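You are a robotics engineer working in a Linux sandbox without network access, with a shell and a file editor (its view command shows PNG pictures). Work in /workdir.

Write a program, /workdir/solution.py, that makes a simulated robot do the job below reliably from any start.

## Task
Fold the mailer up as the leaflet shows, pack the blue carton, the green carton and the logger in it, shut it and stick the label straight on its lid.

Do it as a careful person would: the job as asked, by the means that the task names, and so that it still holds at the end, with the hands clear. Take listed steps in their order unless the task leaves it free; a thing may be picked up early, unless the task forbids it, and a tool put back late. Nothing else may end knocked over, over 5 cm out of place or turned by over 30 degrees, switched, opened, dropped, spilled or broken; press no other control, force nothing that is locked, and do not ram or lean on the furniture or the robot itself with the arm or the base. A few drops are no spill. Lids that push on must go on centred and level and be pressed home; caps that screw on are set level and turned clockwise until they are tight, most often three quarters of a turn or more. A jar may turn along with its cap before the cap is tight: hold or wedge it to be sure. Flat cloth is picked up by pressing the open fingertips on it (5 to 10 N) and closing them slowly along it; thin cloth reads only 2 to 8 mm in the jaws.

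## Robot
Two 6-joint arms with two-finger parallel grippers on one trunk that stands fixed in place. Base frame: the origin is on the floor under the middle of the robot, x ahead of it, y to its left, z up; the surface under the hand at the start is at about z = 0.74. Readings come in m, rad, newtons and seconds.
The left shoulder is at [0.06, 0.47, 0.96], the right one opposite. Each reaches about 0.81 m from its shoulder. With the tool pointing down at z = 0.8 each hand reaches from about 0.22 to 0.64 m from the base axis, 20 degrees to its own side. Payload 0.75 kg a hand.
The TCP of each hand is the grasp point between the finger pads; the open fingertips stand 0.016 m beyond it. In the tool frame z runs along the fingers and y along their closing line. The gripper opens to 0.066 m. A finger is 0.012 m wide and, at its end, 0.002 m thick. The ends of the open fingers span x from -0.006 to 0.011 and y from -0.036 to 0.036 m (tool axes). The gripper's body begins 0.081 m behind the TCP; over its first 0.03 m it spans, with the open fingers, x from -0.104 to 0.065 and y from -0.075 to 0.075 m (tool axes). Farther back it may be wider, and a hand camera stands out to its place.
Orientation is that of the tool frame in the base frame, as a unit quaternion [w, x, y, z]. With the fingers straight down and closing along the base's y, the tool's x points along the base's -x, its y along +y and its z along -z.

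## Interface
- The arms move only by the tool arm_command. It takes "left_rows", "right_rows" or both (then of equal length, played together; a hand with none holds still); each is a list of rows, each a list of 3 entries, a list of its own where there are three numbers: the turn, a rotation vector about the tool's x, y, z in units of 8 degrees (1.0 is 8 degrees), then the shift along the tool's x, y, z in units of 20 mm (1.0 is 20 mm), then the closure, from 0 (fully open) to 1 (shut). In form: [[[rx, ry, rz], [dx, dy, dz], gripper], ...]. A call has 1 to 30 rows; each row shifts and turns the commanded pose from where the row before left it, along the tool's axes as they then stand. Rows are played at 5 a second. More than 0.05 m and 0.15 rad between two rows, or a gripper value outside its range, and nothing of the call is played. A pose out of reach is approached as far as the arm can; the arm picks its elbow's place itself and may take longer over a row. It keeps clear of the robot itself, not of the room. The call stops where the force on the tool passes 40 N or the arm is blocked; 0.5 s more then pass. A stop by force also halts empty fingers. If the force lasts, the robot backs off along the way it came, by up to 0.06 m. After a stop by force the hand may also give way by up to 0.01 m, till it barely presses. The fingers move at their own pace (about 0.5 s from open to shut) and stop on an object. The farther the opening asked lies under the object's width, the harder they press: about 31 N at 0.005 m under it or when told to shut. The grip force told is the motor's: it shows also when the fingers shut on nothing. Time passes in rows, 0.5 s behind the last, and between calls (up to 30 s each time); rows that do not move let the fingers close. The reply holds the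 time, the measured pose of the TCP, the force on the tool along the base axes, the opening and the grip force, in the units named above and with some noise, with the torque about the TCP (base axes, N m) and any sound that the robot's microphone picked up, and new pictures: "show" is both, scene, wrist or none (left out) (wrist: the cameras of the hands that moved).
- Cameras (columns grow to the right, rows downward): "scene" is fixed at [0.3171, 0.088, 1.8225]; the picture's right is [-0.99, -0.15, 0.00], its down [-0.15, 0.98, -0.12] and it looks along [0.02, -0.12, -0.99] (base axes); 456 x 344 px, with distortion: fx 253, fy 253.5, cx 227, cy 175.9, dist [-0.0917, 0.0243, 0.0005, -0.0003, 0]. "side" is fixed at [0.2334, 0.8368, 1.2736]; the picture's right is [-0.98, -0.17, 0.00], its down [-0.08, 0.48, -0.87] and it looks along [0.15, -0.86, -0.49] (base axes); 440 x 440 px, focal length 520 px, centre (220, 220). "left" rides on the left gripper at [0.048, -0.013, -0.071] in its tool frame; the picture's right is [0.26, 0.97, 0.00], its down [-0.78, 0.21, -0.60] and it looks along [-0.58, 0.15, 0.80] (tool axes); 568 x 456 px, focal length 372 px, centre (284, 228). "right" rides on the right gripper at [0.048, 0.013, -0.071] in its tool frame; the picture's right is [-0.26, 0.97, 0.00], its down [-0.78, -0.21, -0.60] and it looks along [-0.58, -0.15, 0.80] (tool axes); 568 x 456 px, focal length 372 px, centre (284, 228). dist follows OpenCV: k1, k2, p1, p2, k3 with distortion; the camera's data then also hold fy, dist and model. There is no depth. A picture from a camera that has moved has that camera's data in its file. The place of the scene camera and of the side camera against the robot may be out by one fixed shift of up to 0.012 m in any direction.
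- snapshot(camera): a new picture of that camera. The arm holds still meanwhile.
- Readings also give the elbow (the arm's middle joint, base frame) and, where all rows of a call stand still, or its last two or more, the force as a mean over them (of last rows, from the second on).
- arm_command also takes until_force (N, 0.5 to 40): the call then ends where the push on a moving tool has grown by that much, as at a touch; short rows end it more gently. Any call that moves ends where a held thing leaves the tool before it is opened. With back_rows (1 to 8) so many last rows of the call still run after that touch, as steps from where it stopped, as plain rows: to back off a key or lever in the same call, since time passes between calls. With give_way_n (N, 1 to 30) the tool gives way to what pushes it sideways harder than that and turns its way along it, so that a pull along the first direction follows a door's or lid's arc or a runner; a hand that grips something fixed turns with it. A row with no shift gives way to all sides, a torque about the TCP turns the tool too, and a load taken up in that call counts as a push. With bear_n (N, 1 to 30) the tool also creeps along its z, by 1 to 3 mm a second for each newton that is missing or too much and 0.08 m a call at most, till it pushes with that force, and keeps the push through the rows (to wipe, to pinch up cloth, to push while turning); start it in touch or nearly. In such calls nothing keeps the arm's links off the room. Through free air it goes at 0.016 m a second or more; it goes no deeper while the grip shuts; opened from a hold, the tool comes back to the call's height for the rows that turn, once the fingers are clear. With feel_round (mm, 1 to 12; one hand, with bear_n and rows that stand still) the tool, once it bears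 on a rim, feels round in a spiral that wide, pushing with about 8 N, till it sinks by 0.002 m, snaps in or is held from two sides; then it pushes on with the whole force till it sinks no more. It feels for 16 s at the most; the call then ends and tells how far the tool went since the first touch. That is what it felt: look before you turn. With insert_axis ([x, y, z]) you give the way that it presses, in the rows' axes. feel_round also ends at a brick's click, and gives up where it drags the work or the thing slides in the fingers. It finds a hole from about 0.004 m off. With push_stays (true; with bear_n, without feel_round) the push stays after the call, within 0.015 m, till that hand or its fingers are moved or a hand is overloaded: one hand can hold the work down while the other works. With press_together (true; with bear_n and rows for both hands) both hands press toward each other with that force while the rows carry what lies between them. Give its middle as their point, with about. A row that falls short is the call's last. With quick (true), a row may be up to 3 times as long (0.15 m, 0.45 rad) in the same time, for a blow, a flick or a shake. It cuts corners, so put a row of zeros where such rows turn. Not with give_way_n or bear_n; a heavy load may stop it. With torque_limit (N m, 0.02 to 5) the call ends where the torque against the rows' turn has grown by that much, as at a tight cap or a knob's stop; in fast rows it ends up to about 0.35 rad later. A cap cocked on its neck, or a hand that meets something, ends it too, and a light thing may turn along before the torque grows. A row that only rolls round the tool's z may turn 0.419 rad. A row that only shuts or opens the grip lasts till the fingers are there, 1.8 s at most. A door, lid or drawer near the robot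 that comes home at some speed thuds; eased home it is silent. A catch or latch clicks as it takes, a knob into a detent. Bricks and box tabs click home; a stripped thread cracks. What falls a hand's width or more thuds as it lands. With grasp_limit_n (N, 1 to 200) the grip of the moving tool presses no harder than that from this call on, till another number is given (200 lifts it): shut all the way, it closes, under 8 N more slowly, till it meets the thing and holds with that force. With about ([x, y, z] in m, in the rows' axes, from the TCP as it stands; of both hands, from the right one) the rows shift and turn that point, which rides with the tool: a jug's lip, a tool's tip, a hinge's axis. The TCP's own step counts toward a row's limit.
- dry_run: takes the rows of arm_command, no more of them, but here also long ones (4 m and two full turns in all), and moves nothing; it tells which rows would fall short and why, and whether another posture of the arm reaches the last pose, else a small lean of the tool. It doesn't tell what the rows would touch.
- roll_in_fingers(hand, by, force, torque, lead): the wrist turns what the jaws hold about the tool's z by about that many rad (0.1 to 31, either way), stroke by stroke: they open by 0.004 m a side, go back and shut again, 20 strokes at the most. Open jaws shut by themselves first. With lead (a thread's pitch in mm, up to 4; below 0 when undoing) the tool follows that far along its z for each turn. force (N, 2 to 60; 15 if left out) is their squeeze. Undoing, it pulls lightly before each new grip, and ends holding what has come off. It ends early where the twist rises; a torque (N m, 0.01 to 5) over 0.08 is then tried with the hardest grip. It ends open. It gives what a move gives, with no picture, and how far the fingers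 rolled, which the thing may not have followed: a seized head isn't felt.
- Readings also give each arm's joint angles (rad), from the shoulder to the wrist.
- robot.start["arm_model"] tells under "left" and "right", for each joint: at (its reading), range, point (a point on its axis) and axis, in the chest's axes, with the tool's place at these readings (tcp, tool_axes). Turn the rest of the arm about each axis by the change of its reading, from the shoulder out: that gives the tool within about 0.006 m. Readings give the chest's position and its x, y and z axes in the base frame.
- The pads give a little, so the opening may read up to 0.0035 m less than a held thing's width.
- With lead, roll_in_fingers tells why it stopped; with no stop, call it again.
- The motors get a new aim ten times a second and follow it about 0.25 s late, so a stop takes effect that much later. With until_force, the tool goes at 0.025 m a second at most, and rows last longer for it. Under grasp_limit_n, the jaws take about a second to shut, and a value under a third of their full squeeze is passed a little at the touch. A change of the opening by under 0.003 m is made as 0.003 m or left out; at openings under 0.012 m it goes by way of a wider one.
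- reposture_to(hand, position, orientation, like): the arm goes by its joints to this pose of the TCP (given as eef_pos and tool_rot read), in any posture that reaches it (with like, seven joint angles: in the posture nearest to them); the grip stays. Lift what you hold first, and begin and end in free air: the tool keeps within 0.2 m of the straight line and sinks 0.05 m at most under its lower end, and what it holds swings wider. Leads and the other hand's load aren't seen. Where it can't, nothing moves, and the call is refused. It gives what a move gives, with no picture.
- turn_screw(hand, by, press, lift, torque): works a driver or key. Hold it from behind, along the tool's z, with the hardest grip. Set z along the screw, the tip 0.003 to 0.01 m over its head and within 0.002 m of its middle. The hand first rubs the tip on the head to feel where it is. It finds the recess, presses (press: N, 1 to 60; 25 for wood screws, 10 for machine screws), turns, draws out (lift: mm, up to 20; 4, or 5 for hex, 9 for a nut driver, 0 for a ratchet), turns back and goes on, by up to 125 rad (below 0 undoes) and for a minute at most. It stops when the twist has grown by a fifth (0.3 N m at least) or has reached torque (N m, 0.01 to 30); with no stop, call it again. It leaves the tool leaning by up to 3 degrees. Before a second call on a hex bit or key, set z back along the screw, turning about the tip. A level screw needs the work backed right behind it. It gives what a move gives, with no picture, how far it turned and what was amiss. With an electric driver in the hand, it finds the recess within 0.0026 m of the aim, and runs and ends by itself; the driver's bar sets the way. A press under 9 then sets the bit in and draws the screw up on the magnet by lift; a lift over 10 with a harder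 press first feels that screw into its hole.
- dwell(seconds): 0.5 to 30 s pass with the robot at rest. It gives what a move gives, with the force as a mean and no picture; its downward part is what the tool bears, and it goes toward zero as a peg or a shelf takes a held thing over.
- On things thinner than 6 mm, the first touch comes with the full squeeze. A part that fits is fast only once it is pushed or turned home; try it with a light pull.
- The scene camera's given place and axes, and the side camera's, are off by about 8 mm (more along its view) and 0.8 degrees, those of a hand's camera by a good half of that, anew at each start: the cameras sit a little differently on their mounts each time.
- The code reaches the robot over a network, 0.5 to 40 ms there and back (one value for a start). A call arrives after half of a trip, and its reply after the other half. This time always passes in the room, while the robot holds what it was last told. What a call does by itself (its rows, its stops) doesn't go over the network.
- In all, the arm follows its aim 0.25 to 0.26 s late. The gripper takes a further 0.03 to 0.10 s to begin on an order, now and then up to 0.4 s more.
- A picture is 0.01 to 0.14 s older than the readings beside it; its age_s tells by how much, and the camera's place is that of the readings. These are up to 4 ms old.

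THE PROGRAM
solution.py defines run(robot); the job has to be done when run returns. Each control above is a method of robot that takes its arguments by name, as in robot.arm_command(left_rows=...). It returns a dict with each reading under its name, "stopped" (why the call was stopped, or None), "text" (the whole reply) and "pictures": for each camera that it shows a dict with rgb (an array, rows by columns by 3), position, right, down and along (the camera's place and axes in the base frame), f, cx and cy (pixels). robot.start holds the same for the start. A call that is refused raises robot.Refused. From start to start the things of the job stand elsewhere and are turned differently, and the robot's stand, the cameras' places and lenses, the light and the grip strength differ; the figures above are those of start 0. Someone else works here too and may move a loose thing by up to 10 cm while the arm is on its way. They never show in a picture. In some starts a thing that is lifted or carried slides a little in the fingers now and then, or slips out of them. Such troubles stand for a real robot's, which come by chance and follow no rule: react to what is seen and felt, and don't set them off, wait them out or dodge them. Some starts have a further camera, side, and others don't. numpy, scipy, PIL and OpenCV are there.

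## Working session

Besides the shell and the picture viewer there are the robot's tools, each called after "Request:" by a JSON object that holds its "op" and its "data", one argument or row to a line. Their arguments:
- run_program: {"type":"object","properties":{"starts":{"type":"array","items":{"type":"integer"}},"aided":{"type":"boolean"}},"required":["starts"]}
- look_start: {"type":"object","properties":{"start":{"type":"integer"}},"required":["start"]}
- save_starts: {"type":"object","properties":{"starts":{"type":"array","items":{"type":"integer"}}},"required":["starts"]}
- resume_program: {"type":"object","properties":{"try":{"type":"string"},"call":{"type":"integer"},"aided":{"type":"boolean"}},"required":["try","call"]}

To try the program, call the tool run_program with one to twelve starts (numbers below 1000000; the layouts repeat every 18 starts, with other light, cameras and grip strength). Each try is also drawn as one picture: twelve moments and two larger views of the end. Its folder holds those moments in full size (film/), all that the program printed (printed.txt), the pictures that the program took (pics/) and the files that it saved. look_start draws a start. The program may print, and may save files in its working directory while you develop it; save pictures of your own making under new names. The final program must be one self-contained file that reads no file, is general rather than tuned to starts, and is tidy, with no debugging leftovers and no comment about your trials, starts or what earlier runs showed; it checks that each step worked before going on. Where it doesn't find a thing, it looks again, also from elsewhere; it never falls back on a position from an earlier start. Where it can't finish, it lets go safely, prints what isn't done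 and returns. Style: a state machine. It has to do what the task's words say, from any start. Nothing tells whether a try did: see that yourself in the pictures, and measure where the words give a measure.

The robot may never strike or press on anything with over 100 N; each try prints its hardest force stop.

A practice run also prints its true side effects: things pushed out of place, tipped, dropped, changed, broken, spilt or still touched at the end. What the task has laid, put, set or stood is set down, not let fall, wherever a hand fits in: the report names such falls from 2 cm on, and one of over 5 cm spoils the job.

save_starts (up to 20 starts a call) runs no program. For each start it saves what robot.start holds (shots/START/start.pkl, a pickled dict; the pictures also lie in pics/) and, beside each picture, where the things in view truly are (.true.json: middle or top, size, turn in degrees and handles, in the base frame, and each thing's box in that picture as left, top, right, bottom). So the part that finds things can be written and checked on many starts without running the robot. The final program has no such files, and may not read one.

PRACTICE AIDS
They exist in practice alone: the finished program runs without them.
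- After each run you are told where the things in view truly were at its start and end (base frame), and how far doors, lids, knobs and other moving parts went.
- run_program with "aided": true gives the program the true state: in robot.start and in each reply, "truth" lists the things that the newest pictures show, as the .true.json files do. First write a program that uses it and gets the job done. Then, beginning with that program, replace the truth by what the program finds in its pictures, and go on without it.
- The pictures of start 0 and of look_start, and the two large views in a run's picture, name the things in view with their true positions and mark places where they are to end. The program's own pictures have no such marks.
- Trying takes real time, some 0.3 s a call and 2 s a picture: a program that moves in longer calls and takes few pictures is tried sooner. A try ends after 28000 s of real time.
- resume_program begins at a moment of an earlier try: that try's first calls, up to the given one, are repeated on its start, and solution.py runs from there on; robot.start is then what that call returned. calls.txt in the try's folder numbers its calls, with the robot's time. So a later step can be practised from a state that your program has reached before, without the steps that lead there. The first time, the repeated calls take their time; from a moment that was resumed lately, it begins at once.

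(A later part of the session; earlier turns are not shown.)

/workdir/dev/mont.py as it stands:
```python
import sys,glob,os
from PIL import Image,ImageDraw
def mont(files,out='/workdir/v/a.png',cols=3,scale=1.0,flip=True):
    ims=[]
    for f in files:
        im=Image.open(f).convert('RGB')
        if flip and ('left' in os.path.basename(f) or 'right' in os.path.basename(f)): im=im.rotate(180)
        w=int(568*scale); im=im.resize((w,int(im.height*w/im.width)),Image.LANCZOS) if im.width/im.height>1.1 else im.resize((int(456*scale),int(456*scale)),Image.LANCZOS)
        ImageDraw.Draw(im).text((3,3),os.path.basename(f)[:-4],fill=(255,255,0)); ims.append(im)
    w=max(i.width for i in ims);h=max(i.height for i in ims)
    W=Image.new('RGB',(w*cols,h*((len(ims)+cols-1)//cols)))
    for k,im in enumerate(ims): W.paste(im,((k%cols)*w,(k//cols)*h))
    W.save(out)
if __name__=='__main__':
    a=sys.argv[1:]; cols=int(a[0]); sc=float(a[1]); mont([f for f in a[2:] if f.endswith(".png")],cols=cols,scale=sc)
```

```bash
cd /workdir; cat dev/p1_base.py dev/p2_arm.py
```

```text
import re

import cv2
import numpy as np
from scipy.optimize import least_squares
from scipy.spatial.transform import Rotation

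HANDS = ('left', 'right')
SIDE = {'left': 1, 'right': -1}
OTHER = {'left': 'right', 'right': 'left'}
X, Y, Z = np.eye(3)
DOWN = np.diag([-1.0, 1.0, -1.0])
TABLE = 0.74
CARD = 0.0028
OPEN = 0.066
TIP = 0.016


class Trouble(Exception):
    """A step did not work and cannot be mended."""


# ---------------------------------------------------------------- geometry

def unit(v):
    v = np.asarray(v, float)
    return v / np.linalg.norm(v)


def from_rotvec(v):
    return cv2.Rodrigues(np.asarray(v, float))[0]


def to_rotvec(R):
    return Rotation.from_matrix(R).as_rotvec()


def from_quat(q):
    return Rotation.from_quat([q[1], q[2], q[3], q[0]]).as_matrix()


def rot(axis, degrees):
    return from_rotvec(unit(axis) * np.radians(degrees))


def frame(z, y):
    """Tool orientation with the fingers along z and the closing line as near to y as it can be."""
    z = unit(z)
    y = unit(np.asarray(y, float) - z * np.dot(y, z))
    return np.column_stack([np.cross(y, z), y, z])


def wrap(degrees, period=360.0):
    return (degrees + period / 2) % period - period / 2


def mm(*values):
    return np.array(values, float) / 1000


# ---------------------------------------------------------------- the blank

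def make_blank():
    """Each panel's parent, a point and the axis of its crease, and its outline on the flat blank.

    The mailer's frame has u toward the lid, v to the left and its origin under the middle of the floor.
    """
    def mirrored(half):
        return half + [(u, -v) for u, v in reversed(half)]

    panels = {
        'floor': (None, (0, 0), (0, 1), mirrored([(-54, 95.8), (54, 95.8)])),
        'front': ('floor', (-54, 0), (0, 1),
                  mirrored([(-54, 92.4), (-108.8, 92.4), (-108.8, 12), (-101, 8.5), (-98, 3)])),
        'back': ('floor', (54, 0), (0, -1), mirrored([(54, 92.4), (108.9, 92.4)])),
        'lid': ('back', (108.9, 0), (0, -1), mirrored([(108.9, 84.4), (214.3, 84.4)])),
        'tuck': ('lid', (214.3, 0), (0, -1),
                 mirrored([(214.3, 80), (240, 80), (249, 78), (256, 73), (261, 66), (263, 58)]))}
    ear = [(56.8, 92.4), (56.8, 138), (61, 142), (91, 142), (105.3, 118), (107, 92.4)]
    wing = [(112, 84.4), (114, 93), (121, 104), (137, 119), (156.5, 130), (191, 130), (207, 84.4)]
    inner = [(51, 157.4), (48.5, 210.6), (38, 210.6), (36.5, 213.4), (20, 213.4), (18.5, 210.6)]
    for side, s in SIDE.items():
        for name, parent, v, outline in (
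                ('back ear', 'back', 92.4, ear),
                ('front ear', 'front', 92.4, [(-u, v) for u, v in ear]),
                ('wing', 'lid', 84.4, wing),
                ('outer', 'floor', 95.8, [(-55, 95.8), (55, 95.8), (55, 150.8), (-55, 150.8)]),
                ('top', side + ' outer', 150.8, [(-51, 150.8), (51, 150.8), (51, 157.4), (-51, 157.4)]),
                ('inner', side + ' top', 157.4, inner + [(-u, v) for u, v in reversed(inner)])):
            panels[side + ' ' + name] = (parent, (0, s * v), (s, 0), [(u, s * v) for u, v in outline])
    half = CARD * 500
    return {name: (parent, mm(*point, half), np.array([*axis, 0.0]), np.array([mm(u, v, half) for u, v in outline]))
            for name, (parent, point, axis, outline) in panels.items()}


BLANK = make_blank()


def panel_poses(angles):
    """Turn and shift that take each panel from the flat blank to its place, for crease angles in degrees."""
    poses = {'floor': (np.eye(3), np.zeros(3))}
    for name, (parent, point, axis, _) in BLANK.items():
        if parent:
            R, t = poses[parent]
            fold = from_rotvec(axis * np.radians(angles.get(name, 0.0)))
            poses[name] = (R @ fold, t + R @ (point - fold @ point))
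    return poses


def outline_samples(outline, step=0.005):
    """Points along an outline, and its counter-clockwise direction at each."""
    ahead = np.roll(outline, -1, 0)
    sense = np.sign(np.cross(outline, ahead)[:, 2].sum())
    points, directions = [], []
    for a, b in zip(outline, ahead):
        count = max(1, round(np.linalg.norm(b - a) / step))
        points += [a + (b - a) * (i + 0.5) / count for i in range(count)]
        directions += [unit(b - a) * sense] * count
    return np.array(points), np.array(directions)


SAMPLES = {name: outline_samples(panel[3]) for name, panel in BLANK.items()}


# ---------------------------------------------------------------- the arms

JOINTS = [0, 1, 3, 4, 5, 6]
FRICTION = mm(2.2, 1.5, 7.2, 1.8, 2.8, 1.8)     # rad by which a joint trails its command
LOADED = mm(0.0, 1.65, 0.0, 0.0, 0.0, 0.0)      # more of that for each N m of the arm's weight
SAG = mm(0.0, 2.2, 2.0, 4.0, 2.5, 1.0)          # rad by which a joint yields to each N m of that weight
STIFFNESS = np.array([80.0, 250, 200, 70, 60, 12])     # N m for each rad
NO_PUSH = np.zeros(3)


class Arm:
    """Kinematics of one arm, its calibration, and an estimate of the command that it holds."""

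    def __init__(self, start, hand):
        model, chest = start['arm_model'][hand], np.array(start['chest position'])
        self.hand = hand
        self.at = np.array(model['at'])[JOINTS]
        self.range = np.array(model['range'])[JOINTS]
        self.points = np.array(model['point'])[JOINTS] + chest
        self.axes = np.array([unit(model['axis'][i]) for i in JOINTS])
        self.tcp = np.array(model['tcp']) + chest
        self.tool = Rotation.from_matrix(np.array(model['tool_axes']).T).as_matrix()
        self.offset = np.zeros(6)
        along = unit([-0.578, SIDE[hand] * 0.153, 0.8016])
        right = unit(np.cross(along, Z))
        self.mount = (np.column_stack([right, np.cross(along, right), along]), mm(48, -SIDE[hand] * 12.7, -72))
        self.read(start)
        self.restart()
        self.opening = self.width

    def chain(self, q):
        R, t, points, axes = np.eye(3), np.zeros(3), [], []
        for point, axis, angle in zip(self.points, self.axes, q - self.at):
            points.append(R @ point + t)
            axes.append(R @ axis)
            turn = from_rotvec(axis * angle)
            t = t + R @ (point - turn @ point)
            R = R @ turn
        return R @ self.tcp + t, R @ self.tool, np.array(points), np.array(axes)

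    def solve(self, p, R, q):
        """Joint angles near q that give the pose, and by how much they miss it."""
        for _ in range(60):
            p0, R0, points, axes = self.chain(q)
            error = np.r_[p - p0, 0.2 * to_rotvec(R @ R0.T)]
            if np.linalg.norm(error) < 2e-5:
                break
            J = np.vstack([np.cross(axes, p0 - points).T, 0.2 * axes.T])
            step = J.T @ np.linalg.solve(J @ J.T + 1e-5 * np.eye(6), error)
            q = np.clip(q + step * min(1.0, 0.3 / np.abs(step).max()), self.range[:, 0], self.range[:, 1])
        return q, np.linalg.norm(error)

    def softness(self, q):
        """How far each joint sags, and how far it trails."""
        p, R, points, axes = self.chain(q)
        weights = ((1, 7.8, (points[1] + 2 * points[2]) / 3), (2, 7.4, (points[2] + points[4]) / 2),
                   (5, 8.8, 0.6 * points[4] + 0.4 * p - 0.01 * R[:, 0]))
        load = sum(w * np.cross(axes, c - points)[:, 2] * (np.arange(6) <= last) for last, w, c in weights)
        return SAG * load, FRICTION + LOADED * np.abs(load)

    def restart(self):
        """After a stop, the command lies where the arm is."""
        self.aim, self.wound, self.command = self.q, self.q, self.q + self.softness(self.q)[0]
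        self.lean, self.push, self.trust, self.planted = np.zeros(6), NO_PUSH, 0, False

    def read(self, reply):
        hand = self.hand
        self.q = self.solve(np.array(reply[hand + '_eef_pos']), from_quat(reply[hand + '_tool_rot']),
                            np.array(reply[hand + '_joint angles'])[JOINTS])[0]
        self.width = reply[hand + '_gripper_width']
        self.force = np.array(reply[hand + '_wrist_force'])

    def pose(self):
        """Where the tool truly is."""
        return self.chain(self.q + self.offset)[:2]

    def aimed(self):
        """Where the tool was last sent."""
        return self.chain(self.aim + self.offset)[:2]

    def camera(self):
        p, R = self.pose()
        return R @ self.mount[0], p + R @ self.mount[1]

    def settle(self, before):
        """After a move through free air, the joints' friction tells where the command must lie."""
        sag, friction = self.softness(self.q)
        self.trust += 1
        lag = self.command - sag - self.q
        sliding = (np.abs(self.q - before) > 0.002) & (np.abs(self.lean) > 0.9)
        lag += max(0.3, 1 / self.trust) * (np.where(sliding, self.lean * friction, np.clip(lag, -friction, friction)) - lag)
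        self.command = self.q + sag + lag

    def rows(self, poses):
        """Rows that take the true tool through the poses, led ahead by the joints' friction, sag and push."""
        q, wound, lean, rows, plan = self.aim, self.wound, self.lean, [], []
        p0, R0 = self.chain(self.command)[:2]
        for p, R, opening, push in poses:
            q, miss = self.solve(p, R, q + self.offset)
            if miss > 0.002:
                raise Trouble(f'the {self.hand} hand cannot reach {np.round(p, 3)}')
            points, axes = self.chain(q)[2:]
            q = q - self.offset
            goal = q + np.cross(axes, p + TIP * R[:, 2] - points) @ push / STIFFNESS
            wound, lean = goal, lean if self.planted else np.clip(lean + (goal - wound) / 0.0008, -1, 1)
            sag, friction = self.softness(q)
            command = wound + lean * friction + sag
            p1, R1 = self.chain(command)[:2]
            rows.append([(to_rotvec(R0.T @ R1) / np.radians(8)).tolist(), (R0.T @ (p1 - p0) / 0.02).tolist(),
                         float(np.clip(1 - opening / OPEN, 0, 1))])
            plan.append((q, wound, command, lean, push))
            p0, R0 = p1, R1
        return rows, plan


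class Body:
    """Both arms and the cameras."""

    def __init__(self, robot):
        self.robot = robot
        self.arms = {hand: Arm(robot.start, hand) for hand in HANDS}
        self.fixed = {name: camera_pose(picture) for name, picture in robot.start['pictures'].items()
                      if name not in HANDS}
        self.reply = robot.start

    def take(self, reply):
        self.reply = reply
        for arm in self.arms.values():
            arm.read(reply)

    def move(self, ways, step=0.025, turn=0.11, touching=False, rest=0, **options):
        """Take the hands, in step, through their waypoints: position, orientation, opening and, if any, push."""
        poses = {hand: [] for hand in ways}
        now = {hand: (*self.arms[hand].aimed(), self.arms[hand].opening, self.arms[hand].push) for hand in ways}
        for k in range(max(len(way) for way in ways.values())):
            goal = {hand: [a if b is None else b for a, b in zip(now[hand], (*way[min(k, len(way) - 1)], NO_PUSH))]
                    for hand, way in ways.items()}
            turns = {hand: to_rotvec(goal[hand][1] @ now[hand][1].T) for hand in ways}
            count = max(1, *(int(np.ceil(max(np.linalg.norm(goal[hand][0] - now[hand][0]) / step,
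                                             np.linalg.norm(goal[hand][3] - now[hand][3]) / 4,
                                             np.linalg.norm(turns[hand]) / turn) - 0.1)) for hand in ways))
            for hand in ways:
                (p0, R0, w0, f0), (p1, _, w1, f1) = now[hand], goal[hand]
                poses[hand] += [(p0 + (p1 - p0) * t, from_rotvec(turns[hand] * t) @ R0, w0 + (w1 - w0) * t, f0 + (f1 - f0) * t)
                                for t in np.arange(1, count + 1) / count]
            now = goal
        return self.play({hand: way + way[-1:] * rest for hand, way in poses.items()}, touching, options)

    def play(self, poses, touching, options):
        """Send one row for each pose; go on where a call only ended because a flap gave way between the jaws."""
        while poses:
            plans = {hand: self.arms[hand].rows(way[:30]) for hand, way in poses.items()}
            before = {hand: self.arms[hand].q for hand in poses}
            self.take(self.robot.arm_command(**{hand + '_rows': plan[0] for hand, plan in plans.items()}, show='none', **options))
            stopped = self.reply['stopped']
            done = min(30, *(len(way) for way in poses.values()))
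            gave = re.search(r'row (\d+).*held thing left', self.reply['text']) if touching else None
            if gave:
                done = min(done, int(gave[1]))
            for hand, way in poses.items():
                arm = self.arms[hand]
                arm.aim, arm.wound, arm.command, arm.lean, arm.push = plans[hand][1][done - 1]
                arm.last, arm.opening = way[done - 1], way[done - 1][2]
            if stopped or 'out of reach' in self.reply['text']:
                pressing = {hand: [arm.last] * 2 for hand, arm in self.arms.items() if arm.planted}
                for hand in HANDS if stopped else poses:
                    self.arms[hand].restart()
                if not gave or (pressing and not self.play(pressing, False, {})):
                    return False
                for hand in pressing:
                    self.arms[hand].planted = True
                done -= done > 1
            elif not touching and done == max(len(way) for way in poses.values()):
                for hand in poses:
                    if not self.arms[hand].push.any():
                        self.arms[hand].settle(before[hand])
            poses = {hand: way[done:] for hand, way in poses.items() if way[done:]}
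        return True

    def look(self, name):
        """A new picture, with the camera's calibrated pose."""
        picture = prepare(self.robot.snapshot(camera=name)['pictures'][name])
        picture['name'] = name
        if name in HANDS:
            picture['q'] = self.arms[name].q
        picture['pose'] = self.arms[name].camera() if name in HANDS else self.fixed[name]
        return picture
```

```bash
cd /workdir; cat dev/exp1.py dev/e34.py dev/e35.py dev/e36.py dev/e37.py dev/e38.py mkx.sh ck.sh
```

```text
def dr(a): return np.cos(np.radians(a)),np.sin(np.radians(a))
def now(b,n): return b.robot.truth['mailer '+n]['now']
class E2:
    def __init__(s,b,place): s.b=b; s.place=np.array(place,float)
    def W(s,hand,tip,tilt,opening=0.0,finger=0,place=None):
        place=s.place if place is None else place
        S=np.diag([1.0,SIDE[hand],1.0]); M=rot(Z,place[2])
        R=M@S@rot(Y,-(tilt[3] if len(tilt)>3 else 0))@rot(X,-tilt[0])@rot(Y,-tilt[1])@DOWN@rot(Z,tilt[2])@S
        return np.array([*place[:2],TABLE])+M@S@mm(*tip[:3])-R@[0.0023,SIDE[hand]*finger*(opening/2+0.001),TIP],R,opening,(M@S@np.array(tip[3:],float) if len(tip)>3 else NO_PUSH)
    def tip(s,h,finger=0):
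        a=s.b.arms[h]; p,R=a.pose(); return 1000*(rot(Z,s.place[2]).T@(p+R@[0.0023,SIDE[h]*finger*(a.width/2+0.001),TIP]-[*s.place[:2],TABLE]))*[1,SIDE[h],1]
    def go(s,h,pts,tilt,w=0.,finger=0,say=True,**kw):
        if not isinstance(tilt,list): tilt=[tilt]*len(pts)
        ok=s.b.move({h:[s.W(h,p,t,w,finger) for p,t in zip(pts,tilt)]},**kw)
        if say: print('  ',s.b.robot.n,h[0],np.array(pts[-1],float),'->',s.tip(h,finger),'F',s.b.arms[h].force,s.b.arms[h].width)
        return ok
    def see(s,*cams,tag=''):
        pics=[s.b.look(c) for c in cams]; report(s.b.robot,tag); return pics
    def sync(s):
        s.see('scene'); m=s.b.robot.truth['mailer']; s.place=np.array([*m['centre'][:2],m['yaw']+90.])
    def hold(s,h,u,v,tilt,f=15,w=0.,z=100):
        s.go(h,[(u,v,z),(u,v,12)],tilt,w,say=False); s.go(h,[(u,v,1),(u,v,1,0,0,-f)],tilt,w,step=0.004,touching=True)
    def up(s,*hands,z=0.1):
        s.b.move({h:[(s.b.arms[h].aimed()[0],None,None),(s.b.arms[h].aimed()[0]+[0,0,z],None,None)] for h in hands},touching=True)
    def slide(s,goal,f=6):
        def W(h,z,f,t):
            pl=s.place+(goal-s.place)*t; p,_,w,F=s.W(h,(50,80,z,0,0,-f),(0,0,0),place=pl); R=s.W(h,(0,0,0),(20,10,0),place=goal)[1]
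            return p+[0,0,-TIP]-R[:,2]*TIP,R,w,F
        s.b.move({h:[W(h,100,0,0),W(h,12,0,0)] for h in HANDS})
        s.b.move({h:[W(h,1,0,0),W(h,1,f,0)] for h in HANDS},step=0.004,touching=True)
        s.b.move({h:[W(h,1,f,t) for t in np.linspace(0.1,1,10)] for h in HANDS},step=0.006,touching=True,rest=2)
        s.place=goal; print([ (s.tip(h),s.b.arms[h].force) for h in HANDS]); s.up(*HANDS,z=0.08); s.sync()

class E3(E2):
    held=None
    def hold(s,h,u,v,tilt,f=14,w=0.,z=100):
        E2.hold(s,h,u,v,tilt,f,w,z); s.held=(h,s.W(h,(u,v,1,0,0,-f),tilt,w)); s.b.arms[h].planted=True
    def let(s,z=0.1):
        h=s.held[0]; s.held=None; s.b.arms[h].planted=False; s.up(h,z=z)
    def go(s,h,pts,tilt,w=0.,finger=0,say=True,opp=0.7,**kw):
        if not isinstance(tilt,list): tilt=[tilt]*len(pts)
        if not isinstance(w,list): w=[w]*len(pts)
        ways={h:[s.W(h,p,t,ww,finger) for p,t,ww in zip(pts,tilt,w)]}
        if s.held and s.held[0]!=h:
            o,H=s.held
            if any(W[3][:2].any() for W in ways[h]) or s.b.arms[o].push[:2].any():
                ways[o]=[(*H[:3],H[3]-opp*W[3]*[1,1,0]) for W in ways[h]]
        ok=s.b.move(ways,**kw)
        if say: print('  ',s.b.robot.n,h[0],np.array(pts[-1],float),'->',s.tip(h,finger),'F',s.b.arms[h].force,'w%.1f'%(s.b.arms[h].width*1000),*(('| H',s.tip(OTHER[h]),s.b.arms[OTHER[h]].force) if s.held else ()))
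        if not ok: print('CUT')
        return ok
    def turn(s,*cams,tag=''): return s.see(*cams,tag=tag)

def tline(e,h,pts,tilts,w=0.,finger=0,cams=None,**kw):
    for p,t in zip(pts,tilts if isinstance(tilts,list) else [tilts]*len(pts)):
        e.go(h,[p],t,w,finger,touching=True,**kw); e.see(*(cams or [h]))

def pry(e,h,edge,out,top,f=10,down=18,bias=0.3,spin=None,dwell=15):
    """edge (u,v) own side; out: 'front' or 'side'"""
    b=e.b; a=b.arms[h]; L0=2.4
    spin=(0 if out=='side' else 90) if spin is None else spin
    d=np.array({'front':[-1,0],'far':[1,0],'side':[0,1]}[out]); g=-1 if spin==0 or out=='far' else 1
    u,v=np.array(edge)+d*(3-67)
    def W(L,z,F,w,cmd):
        p,R,_,P=e.W(h,(u,v,z,0,0,-F),(L*d[1],-L*d[0],spin),w,g); return p,R,cmd,P
    def moment(): return np.array(b.reply[h+'_moment'])@np.cross(rot(Z,e.place[2])@[d[0],d[1]*SIDE[h],0],Z)
    def say(t): print('  ',b.robot.n,t,'in',e.tip(h,g),'out',e.tip(h,-g),'F',a.force,'M%.2f'%moment(),'w%.1f'%(a.width*1000),b.reply[h+'_gripper_force'])
    L=L0+bias
    b.move({h:[W(L,70,0,OPEN,OPEN),W(L,12,0,OPEN,OPEN)]})
    b.move({h:[W(L,2,0,OPEN,OPEN),W(L,2,down,OPEN,OPEN)]},step=0.003,touching=True); say('down'); a.planted=True
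    for k in range(5):
        if moment()<0.1: break
        L-=0.3; b.move({h:[W(L,2,down,OPEN,OPEN)]},touching=True); say('%.1f'%L)
    b.move({h:[W(L,2,down,OPEN-0.003,0.054)]},touching=True,rest=3,grasp_limit_n=f); say('shut')
    w=a.width; a.planted=False
    b.move({h:[W(L-t,2,down,w-0.007*(1-dr(t)[0]),0.048) for t in (1,2,4,7,top/2,top)]},touching=True,turn=0.04,rest=dwell); say('top'); e.see(h)
    p,R=a.aimed(); b.move({h:[(p,R,0.048,a.push/2),(p,R,OPEN,a.push/2)]},touching=True,rest=1)
    b.move({h:[(p,R,OPEN),(p+0.07*Z,R,OPEN)]},touching=True); e.see(h); e.sync()

def slide(s,goal,f=11,mu=0.35,spot=(50,80),tilt=(20,10,0)):
    def P(h,t): return s.W(h,(*spot,1),(0,0,0),place=s.place+(goal-s.place)*t)[0]-Z*TIP
    def W(h,z,f,t,drag=0):
        R=s.W(h,(0,0,0),tilt,place=goal)[1]
        return P(h,t)+Z*(z-1)/1000-R[:,2]*TIP,R,0.0,-f*Z+drag*f*unit(P(h,t+0.01)-P(h,t))
    s.b.move({h:[W(h,100,0,0),W(h,12,0,0)] for h in HANDS})
    s.b.move({h:[W(h,1,0,0),W(h,1,f,0)] for h in HANDS},step=0.004,touching=True)
    s.b.move({h:[W(h,1,f,t,mu) for t in np.linspace(0.1,1,10)] for h in HANDS},step=0.006,touching=True,rest=2)
    s.place=goal; print([ (s.tip(h),s.b.arms[h].force) for h in HANDS]); s.up(*HANDS,z=0.08); s.sync()
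E3.slide=slide
def travel(e,ways,z=1.0):
    """joint space at height"""
    b=e.b; out={}
    for h,W in ways.items():
        a=b.arms[h]; p0,R0=a.aimed(); 
        q0=a.solve(p0*[1,1,0]+Z*max(z,p0[2]),R0,a.aim+a.offset)[0]
        best=None
        for roll in (-2,-0.7,0.7,2):
            q1,miss=a.solve(W[0]*[1,1,0]+Z*max(z,W[0][2]),W[1],np.r_[SIDE[h]*0+a.at[0]*0+q0[0],0.0,1.2,0,1.0,roll])
            if miss<1e-3 and q1[4]>0.05 and (best is None or np.abs(q1[3:]).sum()<np.abs(best[3:]).sum()): best=q1
        if best is None: raise Trouble('no posture')
        out[h]=[(*a.chain(q0+(best-q0)*t)[:2],W[2]) for t in np.linspace(0,1,9)]+[W]
    return b.move(out,step=0.03,turn=0.12)
E3.travel=travel
def bring(e,goal,tol=(0.006,0.008,2.5),**kw):
    goal=np.array(goal,float)
    for k in range(3):
        if (np.abs(e.place-goal)<tol).all(): return
        e.slide(goal,**kw)
E3.bring=bring
def drag(e,h,goal,th):
    b=e.b; goal=np.array(goal,float); start=e.place.copy(); T=(0,90-th,90); c,s=dr(th)
    def W(r,w,pl,dz=0): return e.W(h,(-54-r*c,45,1.4+r*s+dz),T,w,place=pl)
    e.travel({h:W(90,0.035,start)})
    b.move({h:[W(22,0.035,start)]},step=0.012); b.move({h:[W(22,0.0,start)]},touching=True,rest=3); print('pinch',b.arms[h].width,b.arms[h].force); e.see('scene')
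    b.move({h:[W(22,0.0,start+(goal-start)*t,1.5) for t in (0,0.25,0.5,0.75,1)]},step=0.01,rest=2); print(b.arms[h].force); e.see('scene')
    b.move({h:[W(22,0.0,goal),W(22,0.035,goal)]},touching=True,rest=2); b.move({h:[W(100,0.035,goal)]}); e.sync()
def lift2(a):
    R=np.interp(a,(0,20,60,90),(107,106,98,95)); c,s=dr(a); H=np.interp(a,(20,50),(2,0)); V=np.interp(a,(0,10),(0,1.4))
    return (-6,95.8+R*c+1.4*s,R*s,0,-H*c-V*s,-H*s+V*c),(np.interp(a,(20,70),(32,22)),np.interp(a,(20,70),(0,10)),0),np.interp(a,(50,90),(OPEN,0.035)),1
def raise_side(e,h):
    b=e.b; o=OTHER[h]; HT=(0,3,-90); T=(32,0,0); u=-6
    e.travel({o:e.W(o,(-10,45,110),HT,0.04),h:e.W(h,(u,217,90),T,OPEN,1)})
    e.hold(o,-10,45,HT,16,0.04); e.sync()
    e.go(h,[(u,218,10)],T,OPEN,1,say=False)
    e.go(h,[(u,218,0),(u,218,-1,0,0,-3)],T,OPEN,1,step=0.002,touching=True); z0=e.tip(h,1)[2]
    e.go(h,[(u,218,z0+0.5),(u,206,z0+0.5,0,-2,0)],T,OPEN,1,step=0.003,touching=True); e.see(h)
    for L in ([4,8,14,20,30],[40,50,60],[70,80,90,96]): sweep(e,h,lift2,L)
    b.take(b.robot.dwell(seconds=5))
    e.go(h,[(u,130,88),(u,170,70),(u,190,75),(u,235,85),(u,235,140)],(22,10,0),0.035,1,step=0.012,say=False); e.let(); e.see(h)
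def run(robot):
    b,place=load_ck(robot); e=E3(b,place); e.sync()
    e.travel({'left':PARK('left')})
    drag(e,'right',(0.41,0.085,0),76)
    raise_side(e,'right'); e.travel({'left':PARK('left')}); drag(e,'right',(0.41,0.03,0),76); save_ck(b,e.place)
    roll(e,'left',True); roll(e,'right',False)
def over(b):
    c,s=dr(b); r=np.interp(b,(0,90,120,160),(38,38,40,43)); hv=np.interp(b,(20,100),(95.8,89.2)); hz=np.interp(b,(20,100),(62,56))
    v,z=hv-r*s+2.4*c,hz+r*c+2.4*s; L=np.interp(b,(70,90,120,150,160),(30,25,10,-4,-10))
    outer=np.interp(b,(60,85),(103,98))+max(0,-np.tan(np.radians(L)))*(57-z)
    w=np.clip(((outer-v)/dr(L)[0]-2)/1000,0,OPEN) if b>55 else 0.052
    return (np.interp(b,(90,150),(U,-9)),v,z,0,-3*max(c,0)-np.interp(b,(60,90,130),(0,1.5,0)),-3*s-np.interp(b,(120,150),(0,2))),(L,np.interp(b,(0,60,90,120),(10,13,17,24)),0),w,-1
def pinch(e,h,L,w,F=0,dz=0,**k):
    c,s=dr(L); p,R,_,P=e.W(h,(-9,98.2-44*min(s,0),57-44*c+dz,0,0,-F),(L,24,0),w/1000,1)
    e.b.move({h:[(p,R,0.0,P)]},touching=True,turn=0.04,**k); a=e.b.arms[h]
    print('  ',e.b.robot.n,'pinch',L,'in',e.tip(h,-1),'out',e.tip(h,1),'F',a.force,'w%.1f'%(a.width*1000)); e.see(h); return a.width*1000
def roll(e,h,first):
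    b=e.b; o=OTHER[h]; T=(30,10,0)
    if first:
        tf,tb=now(b,'front wall'),now(b,'back wall')
        def press(t,F,dz=0,v=88,**k):
            p,T,w=earpress(tf+(88-tf)*t,tb+(88-tb)*t,F,dz,v=v); e.go(o,[p],T,w,say=False,**k); return e.W(o,p,T,w)
        p,HT,w=earpress(tf,tb,0,70,v=99); e.travel({o:e.W(o,p,HT,w),h:e.W(h,(U,190,120),T,0.052,-1)})
        press(0,0,8,99); press(0,3,0,99,touching=True,step=0.003); press(0,4,0,86,touching=True,step=0.003)
        for t,F in ((0.1,10),(0.4,15),(0.8,18),(1,18)):
            H=press(t,F,0,86,touching=True,step=0.003)
        e.held=(o,H); b.arms[o].planted=True
    else:
        HT=(10,0,-90); e.travel({o:e.W(o,(-10,52,110),HT,0.04),h:e.W(h,(U,190,120),T,0.052,-1)}); e.hold(o,-10,52,HT,16,0.04)
    e.go(h,[(U,190,100),(U,185,62)],T,0.052,-1,say=False)
    e.go(h,[(U,150,90),(U,125,94,0,-2,0)],T,0.052,-1,touching=True,step=0.008,say=False)
    sweep(e,h,over,[0,15,30,45,60,70,80,90,100,110,120],False); sweep(e,h,over,[130,140,150,160])
    w=b.arms[h].width*1000
    w=pinch(e,h,-10,w-2,rest=3); save_ck(b,e.place)
    for L in (-6,-2,2,6): w=pinch(e,h,L,w-2,rest=1)
    for L in (0,-8): w=pinch(e,h,L,w,12,rest=1)
    p,R=b.arms[h].aimed(); b.move({h:[(p,R,0.0),(p,R,0.03)]},touching=True,rest=2); b.move({h:[(p-0.07*R[:,2],R,0.03)]}); e.see(h)
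    e.let(); e.see('side'); e.sync(); save_ck(b,e.place)
    if now(b,h+' outer wall')<80: raise SystemExit
    T=(10,10,90); e.travel({o:PARK(o),h:e.W(h,(-5,92,110),T)}); e.go(h,[(-5,92,66)],T,say=False)
    e.go(h,[(-5,92,58),(-5,92,58,0,0,-20)],T,touching=True,step=0.003,rest=2)
    e.go(h,[(-5,92,58),(-5,92,120)],T,touching=True,say=False); e.see(h,'side'); e.sync(); save_ck(b,e.place)
def run(robot):
    b,place=load_ck(robot); e=E3(b,place); e.sync()
    try: roll(e,'left',True); roll(e,'right',False)
    except SystemExit: pass
def wing(phi):
    c,s=dr(phi); d=np.interp(phi,(0,90,130,160),(36,36,40,43)); gap=np.interp(phi,(0,60,90,120,160),(16,13,10,5,1.4))
    u,v=54-d*s+gap*c,84.4+d*c+gap*s*np.interp(phi,(120,160),(1,0))
    w=np.interp(phi,(90,135),(OPEN,0.034)) if phi<135 else (55.4-u-1)/1000
    return (u,v,114),(12,0,90),w,-1
def lidpt(th,s,d=0,ph=0,off=0):
    c,n=dr(th); p=np.array([54-s*n,56.3+s*c]); c,n=dr(th+ph)
    return p+d*np.array([-n,c])+off*np.array([c,n])
def wings(e,h):
    b=e.b; o=OTHER[h]; p,T,w,f=wing(-12)
    e.travel({o:holdpre(e,o),h:e.W(h,(p[0],p[1]+10,190),T,w,f)}); wallhold(e,o)
    e.go(h,[p],T,w,f,say=False)
    for L in (range(0,61,15),range(70,121,10),range(130,161,10)): sweep(e,h,wing,list(L),step=0.008); e.see('side')
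    b.take(b.robot.dwell(seconds=6))
    sweep(e,h,wing,[145,130,110,90,70],False,step=0.01); p,T,w,f=wing(70); e.go(h,[(p[0],p[1]+15,190)],T,w,f,say=False); unhold(e); e.see('side',h); e.sync()
V=45
def lidpush(th):
    p=lidpt(th,92,off=np.interp(th,(0,24),(10,3.5))); return (p[0],V,p[1]),(15,0,90),0.0,0
def tuckpush(th,ph,back=0):
    sg=np.interp(ph,(70,130),(0,22)); c,s=dr(sg); a=22
    p=lidpt(th,105.4,48.7,ph,1.4)-a*np.array([-s,c])-(2.5+0.45*a+back)*np.array([c,s])
    return (p[0],V,p[1]),(15,0,90,sg),0.0,0
def corner(th,ph,w=None,sg=None,lift=0):
    F=lidpt(th,77.4,off=1.4+lift); N=lidpt(th,105.4,30,ph,1.4); d=F-N
    return (F[0],V,F[1]),(15,0,90,np.degrees(np.arctan2(d[1],d[0])) if sg is None else sg),(np.linalg.norm(d)-2 if w is None else w)/1000,1
def lid(e,h):
    b=e.b; o=OTHER[h]; p,T,w,f=lidpush(-6)
    e.travel({o:holdpre(e,o),h:e.W(h,(p[0]+10,V,230),T)}); wallhold(e,o)
    e.go(h,[p],T,say=False)
    for L in ([0,10,20,30],[40,50],[60,70,78]): sweep(e,h,lidpush,L,step=0.012); e.see('side')
    b.take(b.robot.dwell(seconds=6)); sweep(e,h,lidpush,[65,50,35,25],False,step=0.015)
    e.go(h,[(10,V,215),(-95,V,205)],T,say=False); e.see('side','scene'); save_ck(b,e.place); th=now(b,'lid')
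    e.go(h,[tuckpush(th,14,12)[0]],T,say=False)
    for L in ([14,22,30],[40,50,60],[70,80,90,100],[110,120,130]): sweep(e,h,lambda a:tuckpush(th,a),L,step=0.006); e.see('side')
    b.take(b.robot.dwell(seconds=6)); sweep(e,h,lambda a:tuckpush(th,a),[115,100,85,70,55],False,step=0.012)
    e.go(h,[(-100,V,190)],T,say=False); e.see('side','scene'); save_ck(b,e.place); th,ph=now(b,'lid'),now(b,'tuck flap')
    sweep(e,h,lambda a:corner(*a),[(th,ph,66,0,70),(th,ph,66,0,10)]); e.see('side')
    for L in ([(th,ph,66,0),(52,ph,66,0)],[(52,ph)],[(52,90),(53,102),(55,114)],[(59,114),(63,112)],[(68,109),(72,106)],[(73,100,55,15)],[(80,90,55,13),(86,90,55,10),(91,90,55,10)]):
        sweep(e,h,lambda a:corner(*a),L,step=0.005); e.see('side')
    b.take(b.robot.dwell(seconds=6)); sweep(e,h,lambda a:corner(*a),[(91,90,55,10,80)]); unhold(e); e.travel({k:PARK(k) for k in HANDS}); e.see('side'); e.sync(); save_ck(b,e.place)
def sweep(e,h,f,L,look=True,step=0.006,**k):
    P=[f(a) for a in L]; e.go(h,[p[0] for p in P],[p[1] for p in P],[p[2] for p in P],P[0][3],touching=True,step=step,opp=0.7,say=look,**k)
    if look: e.b.look(h)
def report(spy,tag=''):
    m=spy.truth.get('mailer')
    print(f'[{spy.n}]',' '.join(f"{short(k)}={v['now']:.0f}" for k,v in sorted(spy.truth.items()) if 'now' in v and k in spy.fresh and ('lid' in k or 'tuck' in k)),'|',m['centre'],m['yaw']+90,m['tilt']); spy.fresh=set()
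HT=(38,0,90)
def wallhold(e,o,f=18):
    e.go(o,[(-20,94,70)],HT,0.04,say=False); e.go(o,[(-20,94,58),(-20,94,58,0,0,-f)],HT,0.04,step=0.004,touching=True)
    e.held=(o,e.W(o,(-20,94,58,0,0,-f),HT,0.04)); e.b.arms[o].planted=True
def holdpre(e,o): return e.W(o,(-20,110,130),HT,0.04)
def unhold(e):
    o=e.held[0]; e.held=None; e.b.arms[o].planted=False; e.go(o,[(-20,94,58),(-20,94,70),(-20,125,130)],HT,0.04,touching=True,say=False)
def click(e,h):
    T=(10,10,90); e.travel({h:e.W(h,(-12,92,110),T)}); e.go(h,[(-12,92,66)],T,say=False)
    e.go(h,[(-12,91,58),(-12,91,58,0,0,-20)],T,touching=True,step=0.003,rest=2)
    e.go(h,[(-12,92,58),(-12,92,120)],T,touching=True,say=False)
def roll2(e,h):
    b=e.b; o=OTHER[h]; T=(30,10,0)
    e.travel({o:holdpre(e,o),h:e.W(h,(U,190,120),T,0.052,-1)}); wallhold(e,o)
    e.go(h,[(U,190,100),(U,185,62)],T,0.052,-1,say=False)
    e.go(h,[(U,150,90),(U,125,94,0,-2,0)],T,0.052,-1,touching=True,step=0.008,say=False)
    sweep(e,h,over,[0,15,30,45,60,70,80]); sweep(e,h,over,[90,100,110,120,130,140,150,160])
    w=b.arms[h].width*1000; w=pinch(e,h,-10,w-8,rest=4)
    for L,F in ((-10,12),(-14,16),(-19,18)): w=pinch(e,h,L,9,F,rest=1)
    p,R=b.arms[h].aimed(); b.move({h:[(p,R,0.0),(p,R,0.03)]},touching=True,rest=2); b.move({h:[(p-0.07*R[:,2],R,0.03)]})
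    unhold(e); click(e,h); e.sync()
def pack(e,name,v,push,size):
    b=e.b; h='left'; a=b.arms[h]; t=b.robot.truth[name]; T=(0,15,180); H,wd=size; deep=11 if H<25 else 13
    best=None
    for yaw in (t['yaw'],t['yaw']+180):
        pl=np.array([*t['centre'][:2],yaw]); W=e.W(h,(0,0,8+H-deep),T,OPEN,place=pl)
        for roll in (-2,-0.7,0.7,2):
            q,miss=a.solve(W[0],W[1],np.r_[a.q[0],0,1.2,0,1,roll])
            if miss<1e-3 and abs(q[5])<2.7 and abs(q[3])<1.5 and (best is None or q[4]>best[0][4]): best=(q,pl)
    pl=best[1]; print(name,best[0],pl); w=wd/1000+0.018
    e.travel({h:e.W(h,(0,0,120),T,w,place=pl)})
    b.move({h:[e.W(h,(0,0,8+H+10),T,w,place=pl)]}); b.move({h:[e.W(h,(0,0,8+H-deep),T,w,place=pl)]},step=0.006); e.see(h)
    b.move({h:[e.W(h,(0,0,8+H-deep),T,0.0,place=pl)]},touching=True,rest=3); print('grip',a.width)
    b.move({h:[e.W(h,(0,0,120),T,0.0,place=pl)]})
    z=2.8+H-deep
    e.travel({h:e.W(h,(-20,v,125),T,0.0)})
    e.go(h,[(3,v,95),(4,v,z+8)],T,0.0,step=0.012); e.go(h,[(4,v,z+2),(4,v-push,z+2),(4,v-push+1,z-1)],T,0.0,step=0.003,touching=True); e.see(h)
    e.go(h,[(4,v-push+1,z)]*2,T,[0.0,wd/1000+0.005],touching=True,rest=3,say=False); e.go(h,[(-2,v-push+1,70),(-20,v-push+1,125)],T,wd/1000+0.005,say=False)
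    print({k:(np.round(1000*rot(Z,e.place[2]).T@(np.array(x['centre'])-[*e.place[:2],TABLE])),x['yaw']-e.place[2]) for k,x in b.robot.truth.items() if k in ('logger','green carton','blue carton')})
def run(robot):
    b,place=load_ck(robot); e=E3(b,place); e.sync()
    click(e,'left'); roll2(e,'right'); e.travel({'left':PARK('left')}); drag(e,'right',(0.36,0.04,0),89); e.travel({'right':PARK('right')}); e.sync(); save_ck(b,e.place)
    pack(e,'logger',-39,0,(18,36)); pack(e,'green carton',10,22,(20,40)); pack(e,'blue carton',37,0,(30,44)); e.travel({'left':PARK('left')}); e.sync(); save_ck(b,e.place)
    wings(e,'left'); wings(e,'right'); save_ck(b,e.place); lid(e,'left')
def run(robot):
    b,place=load_ck(robot); e=E3(b,place); e.sync()
    wings(e,'left'); wings(e,'right'); save_ck(b,e.place); lid(e,'left')
#!/bin/sh
cd /workdir/dev; cat p1_base.py p2_arm.py p3_see.py devjob.py exp0.py exp1.py "$@" > ../solution.py
#!/bin/sh
# ck.sh runs/xxx N : embed checkpoint in solution.py
python3 -c "
import base64,zlib,sys
open('/workdir/solution.py','a').write('\nCKPT=%r\n'%base64.b64encode(zlib.compress(open('/workdir/$1/ck_$2.pkl','rb').read())).decode())"
```

Request:
{"op": "resume_program", "data": {
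  "try": "060_start17",
  "call": 443,
  "aided": true
}}

```text
start 17: the program crashed; ended at 765 s after 21 calls; force stops 0; side effects: none; picture: runs/061_start17/film.png
truly, at the start (base frame, m): mailer middle [0.34, 0.048, 0.741], turned -90.0 degrees; blue carton middle [0.439, 0.474, 0.763], turned -26.0 degrees; mailer inside top [0.344, 0.048, 0.743], turned -90.0 degrees; green carton middle [0.406, 0.407, 0.758], turned -26.0 degrees; logger middle [0.374, 0.342, 0.757], turned -26.0 degrees; label middle [0.359, -0.316, 0.815], turned -83.0 degrees; mailer front wall middle [0.258, 0.048, 0.741], turned to -0.0 degrees (shut 90.0, open 0.0); mailer right front ear middle [0.26, -0.068, 0.741], turned to -0.0 degrees (shut 90.0, open 0.0); mailer right outer wall middle [0.34, -0.075, 0.741], turned to -0.0 degrees (shut 90.0, open 0.0); mailer right wall top middle [0.34, -0.106, 0.741], turned to 0.0 degrees (shut 90.0, open 0.0); mailer back wall middle [0.421, 0.049, 0.741], turned to -0.0 degrees (shut 90.0, open 0.0); mailer right inner wall middle [0.34, -0.136, 0.741], turned to 0.0 degrees (shut 90.0, open 0.0); mailer right back ear middle [0.42, -0.067, 0.741], turned to 0.0 degrees (shut 90.0, open 0.0); mailer left front ear middle [0.259, 0.164, 0.741], turned to -0.0 degrees (shut 90.0, open 0.0); mailer left outer wall middle [0.339, 0.172, 0.741], turned to -0.0 degrees (shut 90.0, open 0.0); mailer left wall top middle [0.339, 0.203, 0.741], turned to 0.0 degrees (shut 90.0, open 0.0)
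truly, at the end (base frame, m): mailer middle [0.343, 0.049, 0.741], turned -80.0 degrees; blue carton middle [0.334, 0.087, 0.758], turned -170.0 degrees; mailer inside top [0.347, 0.05, 0.743], turned -80.0 degrees; green carton middle [0.348, 0.039, 0.753], turned -170.0 degrees; logger middle [0.355, -0.009, 0.752], turned -171.0 degrees; label middle [0.359, -0.316, 0.815], turned -83.0 degrees; mailer right lid wing middle [0.406, -0.046, 0.849], turned to -0.4 degrees (shut 90.0, open 0.0); mailer right wall top middle [0.359, -0.042, 0.797], turned to 82.9 degrees (shut 90.0, open 0.0); mailer left lid wing middle [0.37, 0.16, 0.849], turned to 1.1 degrees (shut 90.0, open 0.0); mailer tuck flap middle [0.372, 0.054, 0.922], turned to 14.1 degrees (shut 90.0, open 0.0); mailer right outer wall middle [0.359, -0.046, 0.769], turned to 89.5 degrees (shut 90.0, open 0.0); mailer right inner wall middle [0.358, -0.039, 0.77], turned to 96.3 degrees (shut 90.0, open 0.0); mailer lid middle [0.388, 0.057, 0.848], turned to 7.0 degrees (shut 90.0, open 0.0); mailer left wall top middle [0.327, 0.14, 0.797], turned to 81.9 degrees (shut 90.0, open 0.0); mailer front wall middle [0.29, 0.04, 0.769], turned to 89.4 degrees (shut 90.0, open 0.0); mailer left back ear middle [0.357, 0.145, 0.767], turned to 89.5 degrees (shut 90.0, open 0.0)
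truly, parts that move: mailer front wall turns from 90 (shut) to 0 (open) degrees: -0 at the start, -0 to 89.4 on the way, 89.4 at the end; mailer right front ear turns from 90 (shut) to 0 (open) degrees: -0 at the start, -0 to 90.1 on the way, 89.5 at the end; mailer right outer wall turns from 90 (shut) to 0 (open) degrees: -0 at the start, -0 to 90.5 on the way, 89.5 at the end; mailer right wall top turns from 90 (shut) to 0 (open) degrees: 0 at the start, 0 to 98.4 on the way, 82.9 at the end; mailer back wall turns from 90 (shut) to 0 (open) degrees: -0 at the start, -0 to 89.3 on the way, 89.3 at the end; mailer right inner wall turns from 90 (shut) to 0 (open) degrees: 0 at the start, 0 to 112.6 on the way, 96.3 at the end; mailer right back ear turns from 90 (shut) to 0 (open) degrees: 0 at the start, 0 to 90 on the way, 89.5 at the end; mailer left front ear turns from 90 (shut) to 0 (open) degrees: -0 at the start, -0 to 89.8 on the way, 89.5 at the end
[444] Lwing=0 Rwing=-1 tuck=14 | [0.361, 0.041, 0.741] 0.0 0
   447 r [-20.  94.  58.   0.   0. -18.] -> [-20.2  94.1  57.4] F [ 2.4  0.5 23.8] w40.0
   449 l [ 29.3 113.7 114. ] -> [ 36.4 121.1 115.8] F [11.6 -3.9  0. ] w65.7 | H [-20.2  94.4  57.2] [ 2.   0.2 25.4]
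[451] Lwing=11 lid=11 Rwing=-1 tuck=14 | [0.359, 0.042, 0.742] 1.0 0
   452 l [ 17.7  69.2 114. ] -> [ 39.6  91.7 118. ] F [-6.1 15.9  6. ] w44.9 | H [-19.7  95.6  56.5] [ 1.3 -2.9 27.4]
[454] Lwing=2 lid=13 Rwing=-1 | [0.358, 0.042, 0.744] 2.0 2
   455 l [ 38.  44. 114.] -> [ 72.1  78.5 124.3] F [-7.4 24.3 14.8] w16.5 | H [-17.  100.3  55.3] [-1.9 -9.2 29.3]
[457] Lwing=7 lid=8 Rwing=-1 tuck=14 | [0.371, 0.038, 0.747] -5.0 3
[463] Lwing=1 lid=7 Rwing=-0 tuck=14 | [0.343, 0.049, 0.741] 10.0 0
[464] Lwing=1 lid=7 Rwing=-0 tuck=14 | [0.343, 0.049, 0.741] 10.0 0
Traceback (most recent call last):
  File "solution.py", line 1015, in run
    wings(e,'left'); wings(e,'right'); save_ck(b,e.place); lid(e,'left')
                     ~~~~~^^^^^^^^^^^
  File "solution.py", line 933, in wings
    e.travel({o:holdpre(e,o),h:e.W(h,(p[0],p[1]+10,190),T,w,f)}); wallhold(e,o)
    ~~~~~~~~^^^^^^^^^^^^^^^^^^^^^^^^^^^^^^^^^^^^^^^^^^^^^^^^^^^^
  File "solution.py", line 747, in travel
    if best is None: raise Trouble('no posture')
                     ^^^^^^^^^^^^^^^^^^^^^^^^^^^
<run_path>.Trouble: no posture
```

```bash
cd /workdir; ls runs/061_start17/pics | tail -20; python3 dev/mont.py 3 0.8 $(ls runs/061_start17/pics/*.png | grep -E "side|left" | tail -9)
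```

```text
514_scene.json
514_scene.png
520_left.json
520_left.png
521_side.json
521_side.png
523_left.json
523_left.png
524_side.json
524_side.png
526_left.json
526_left.png
527_side.json
527_side.png
532_side.json
532_side.png
533_left.json
533_left.png
534_scene.json
534_scene.png
```

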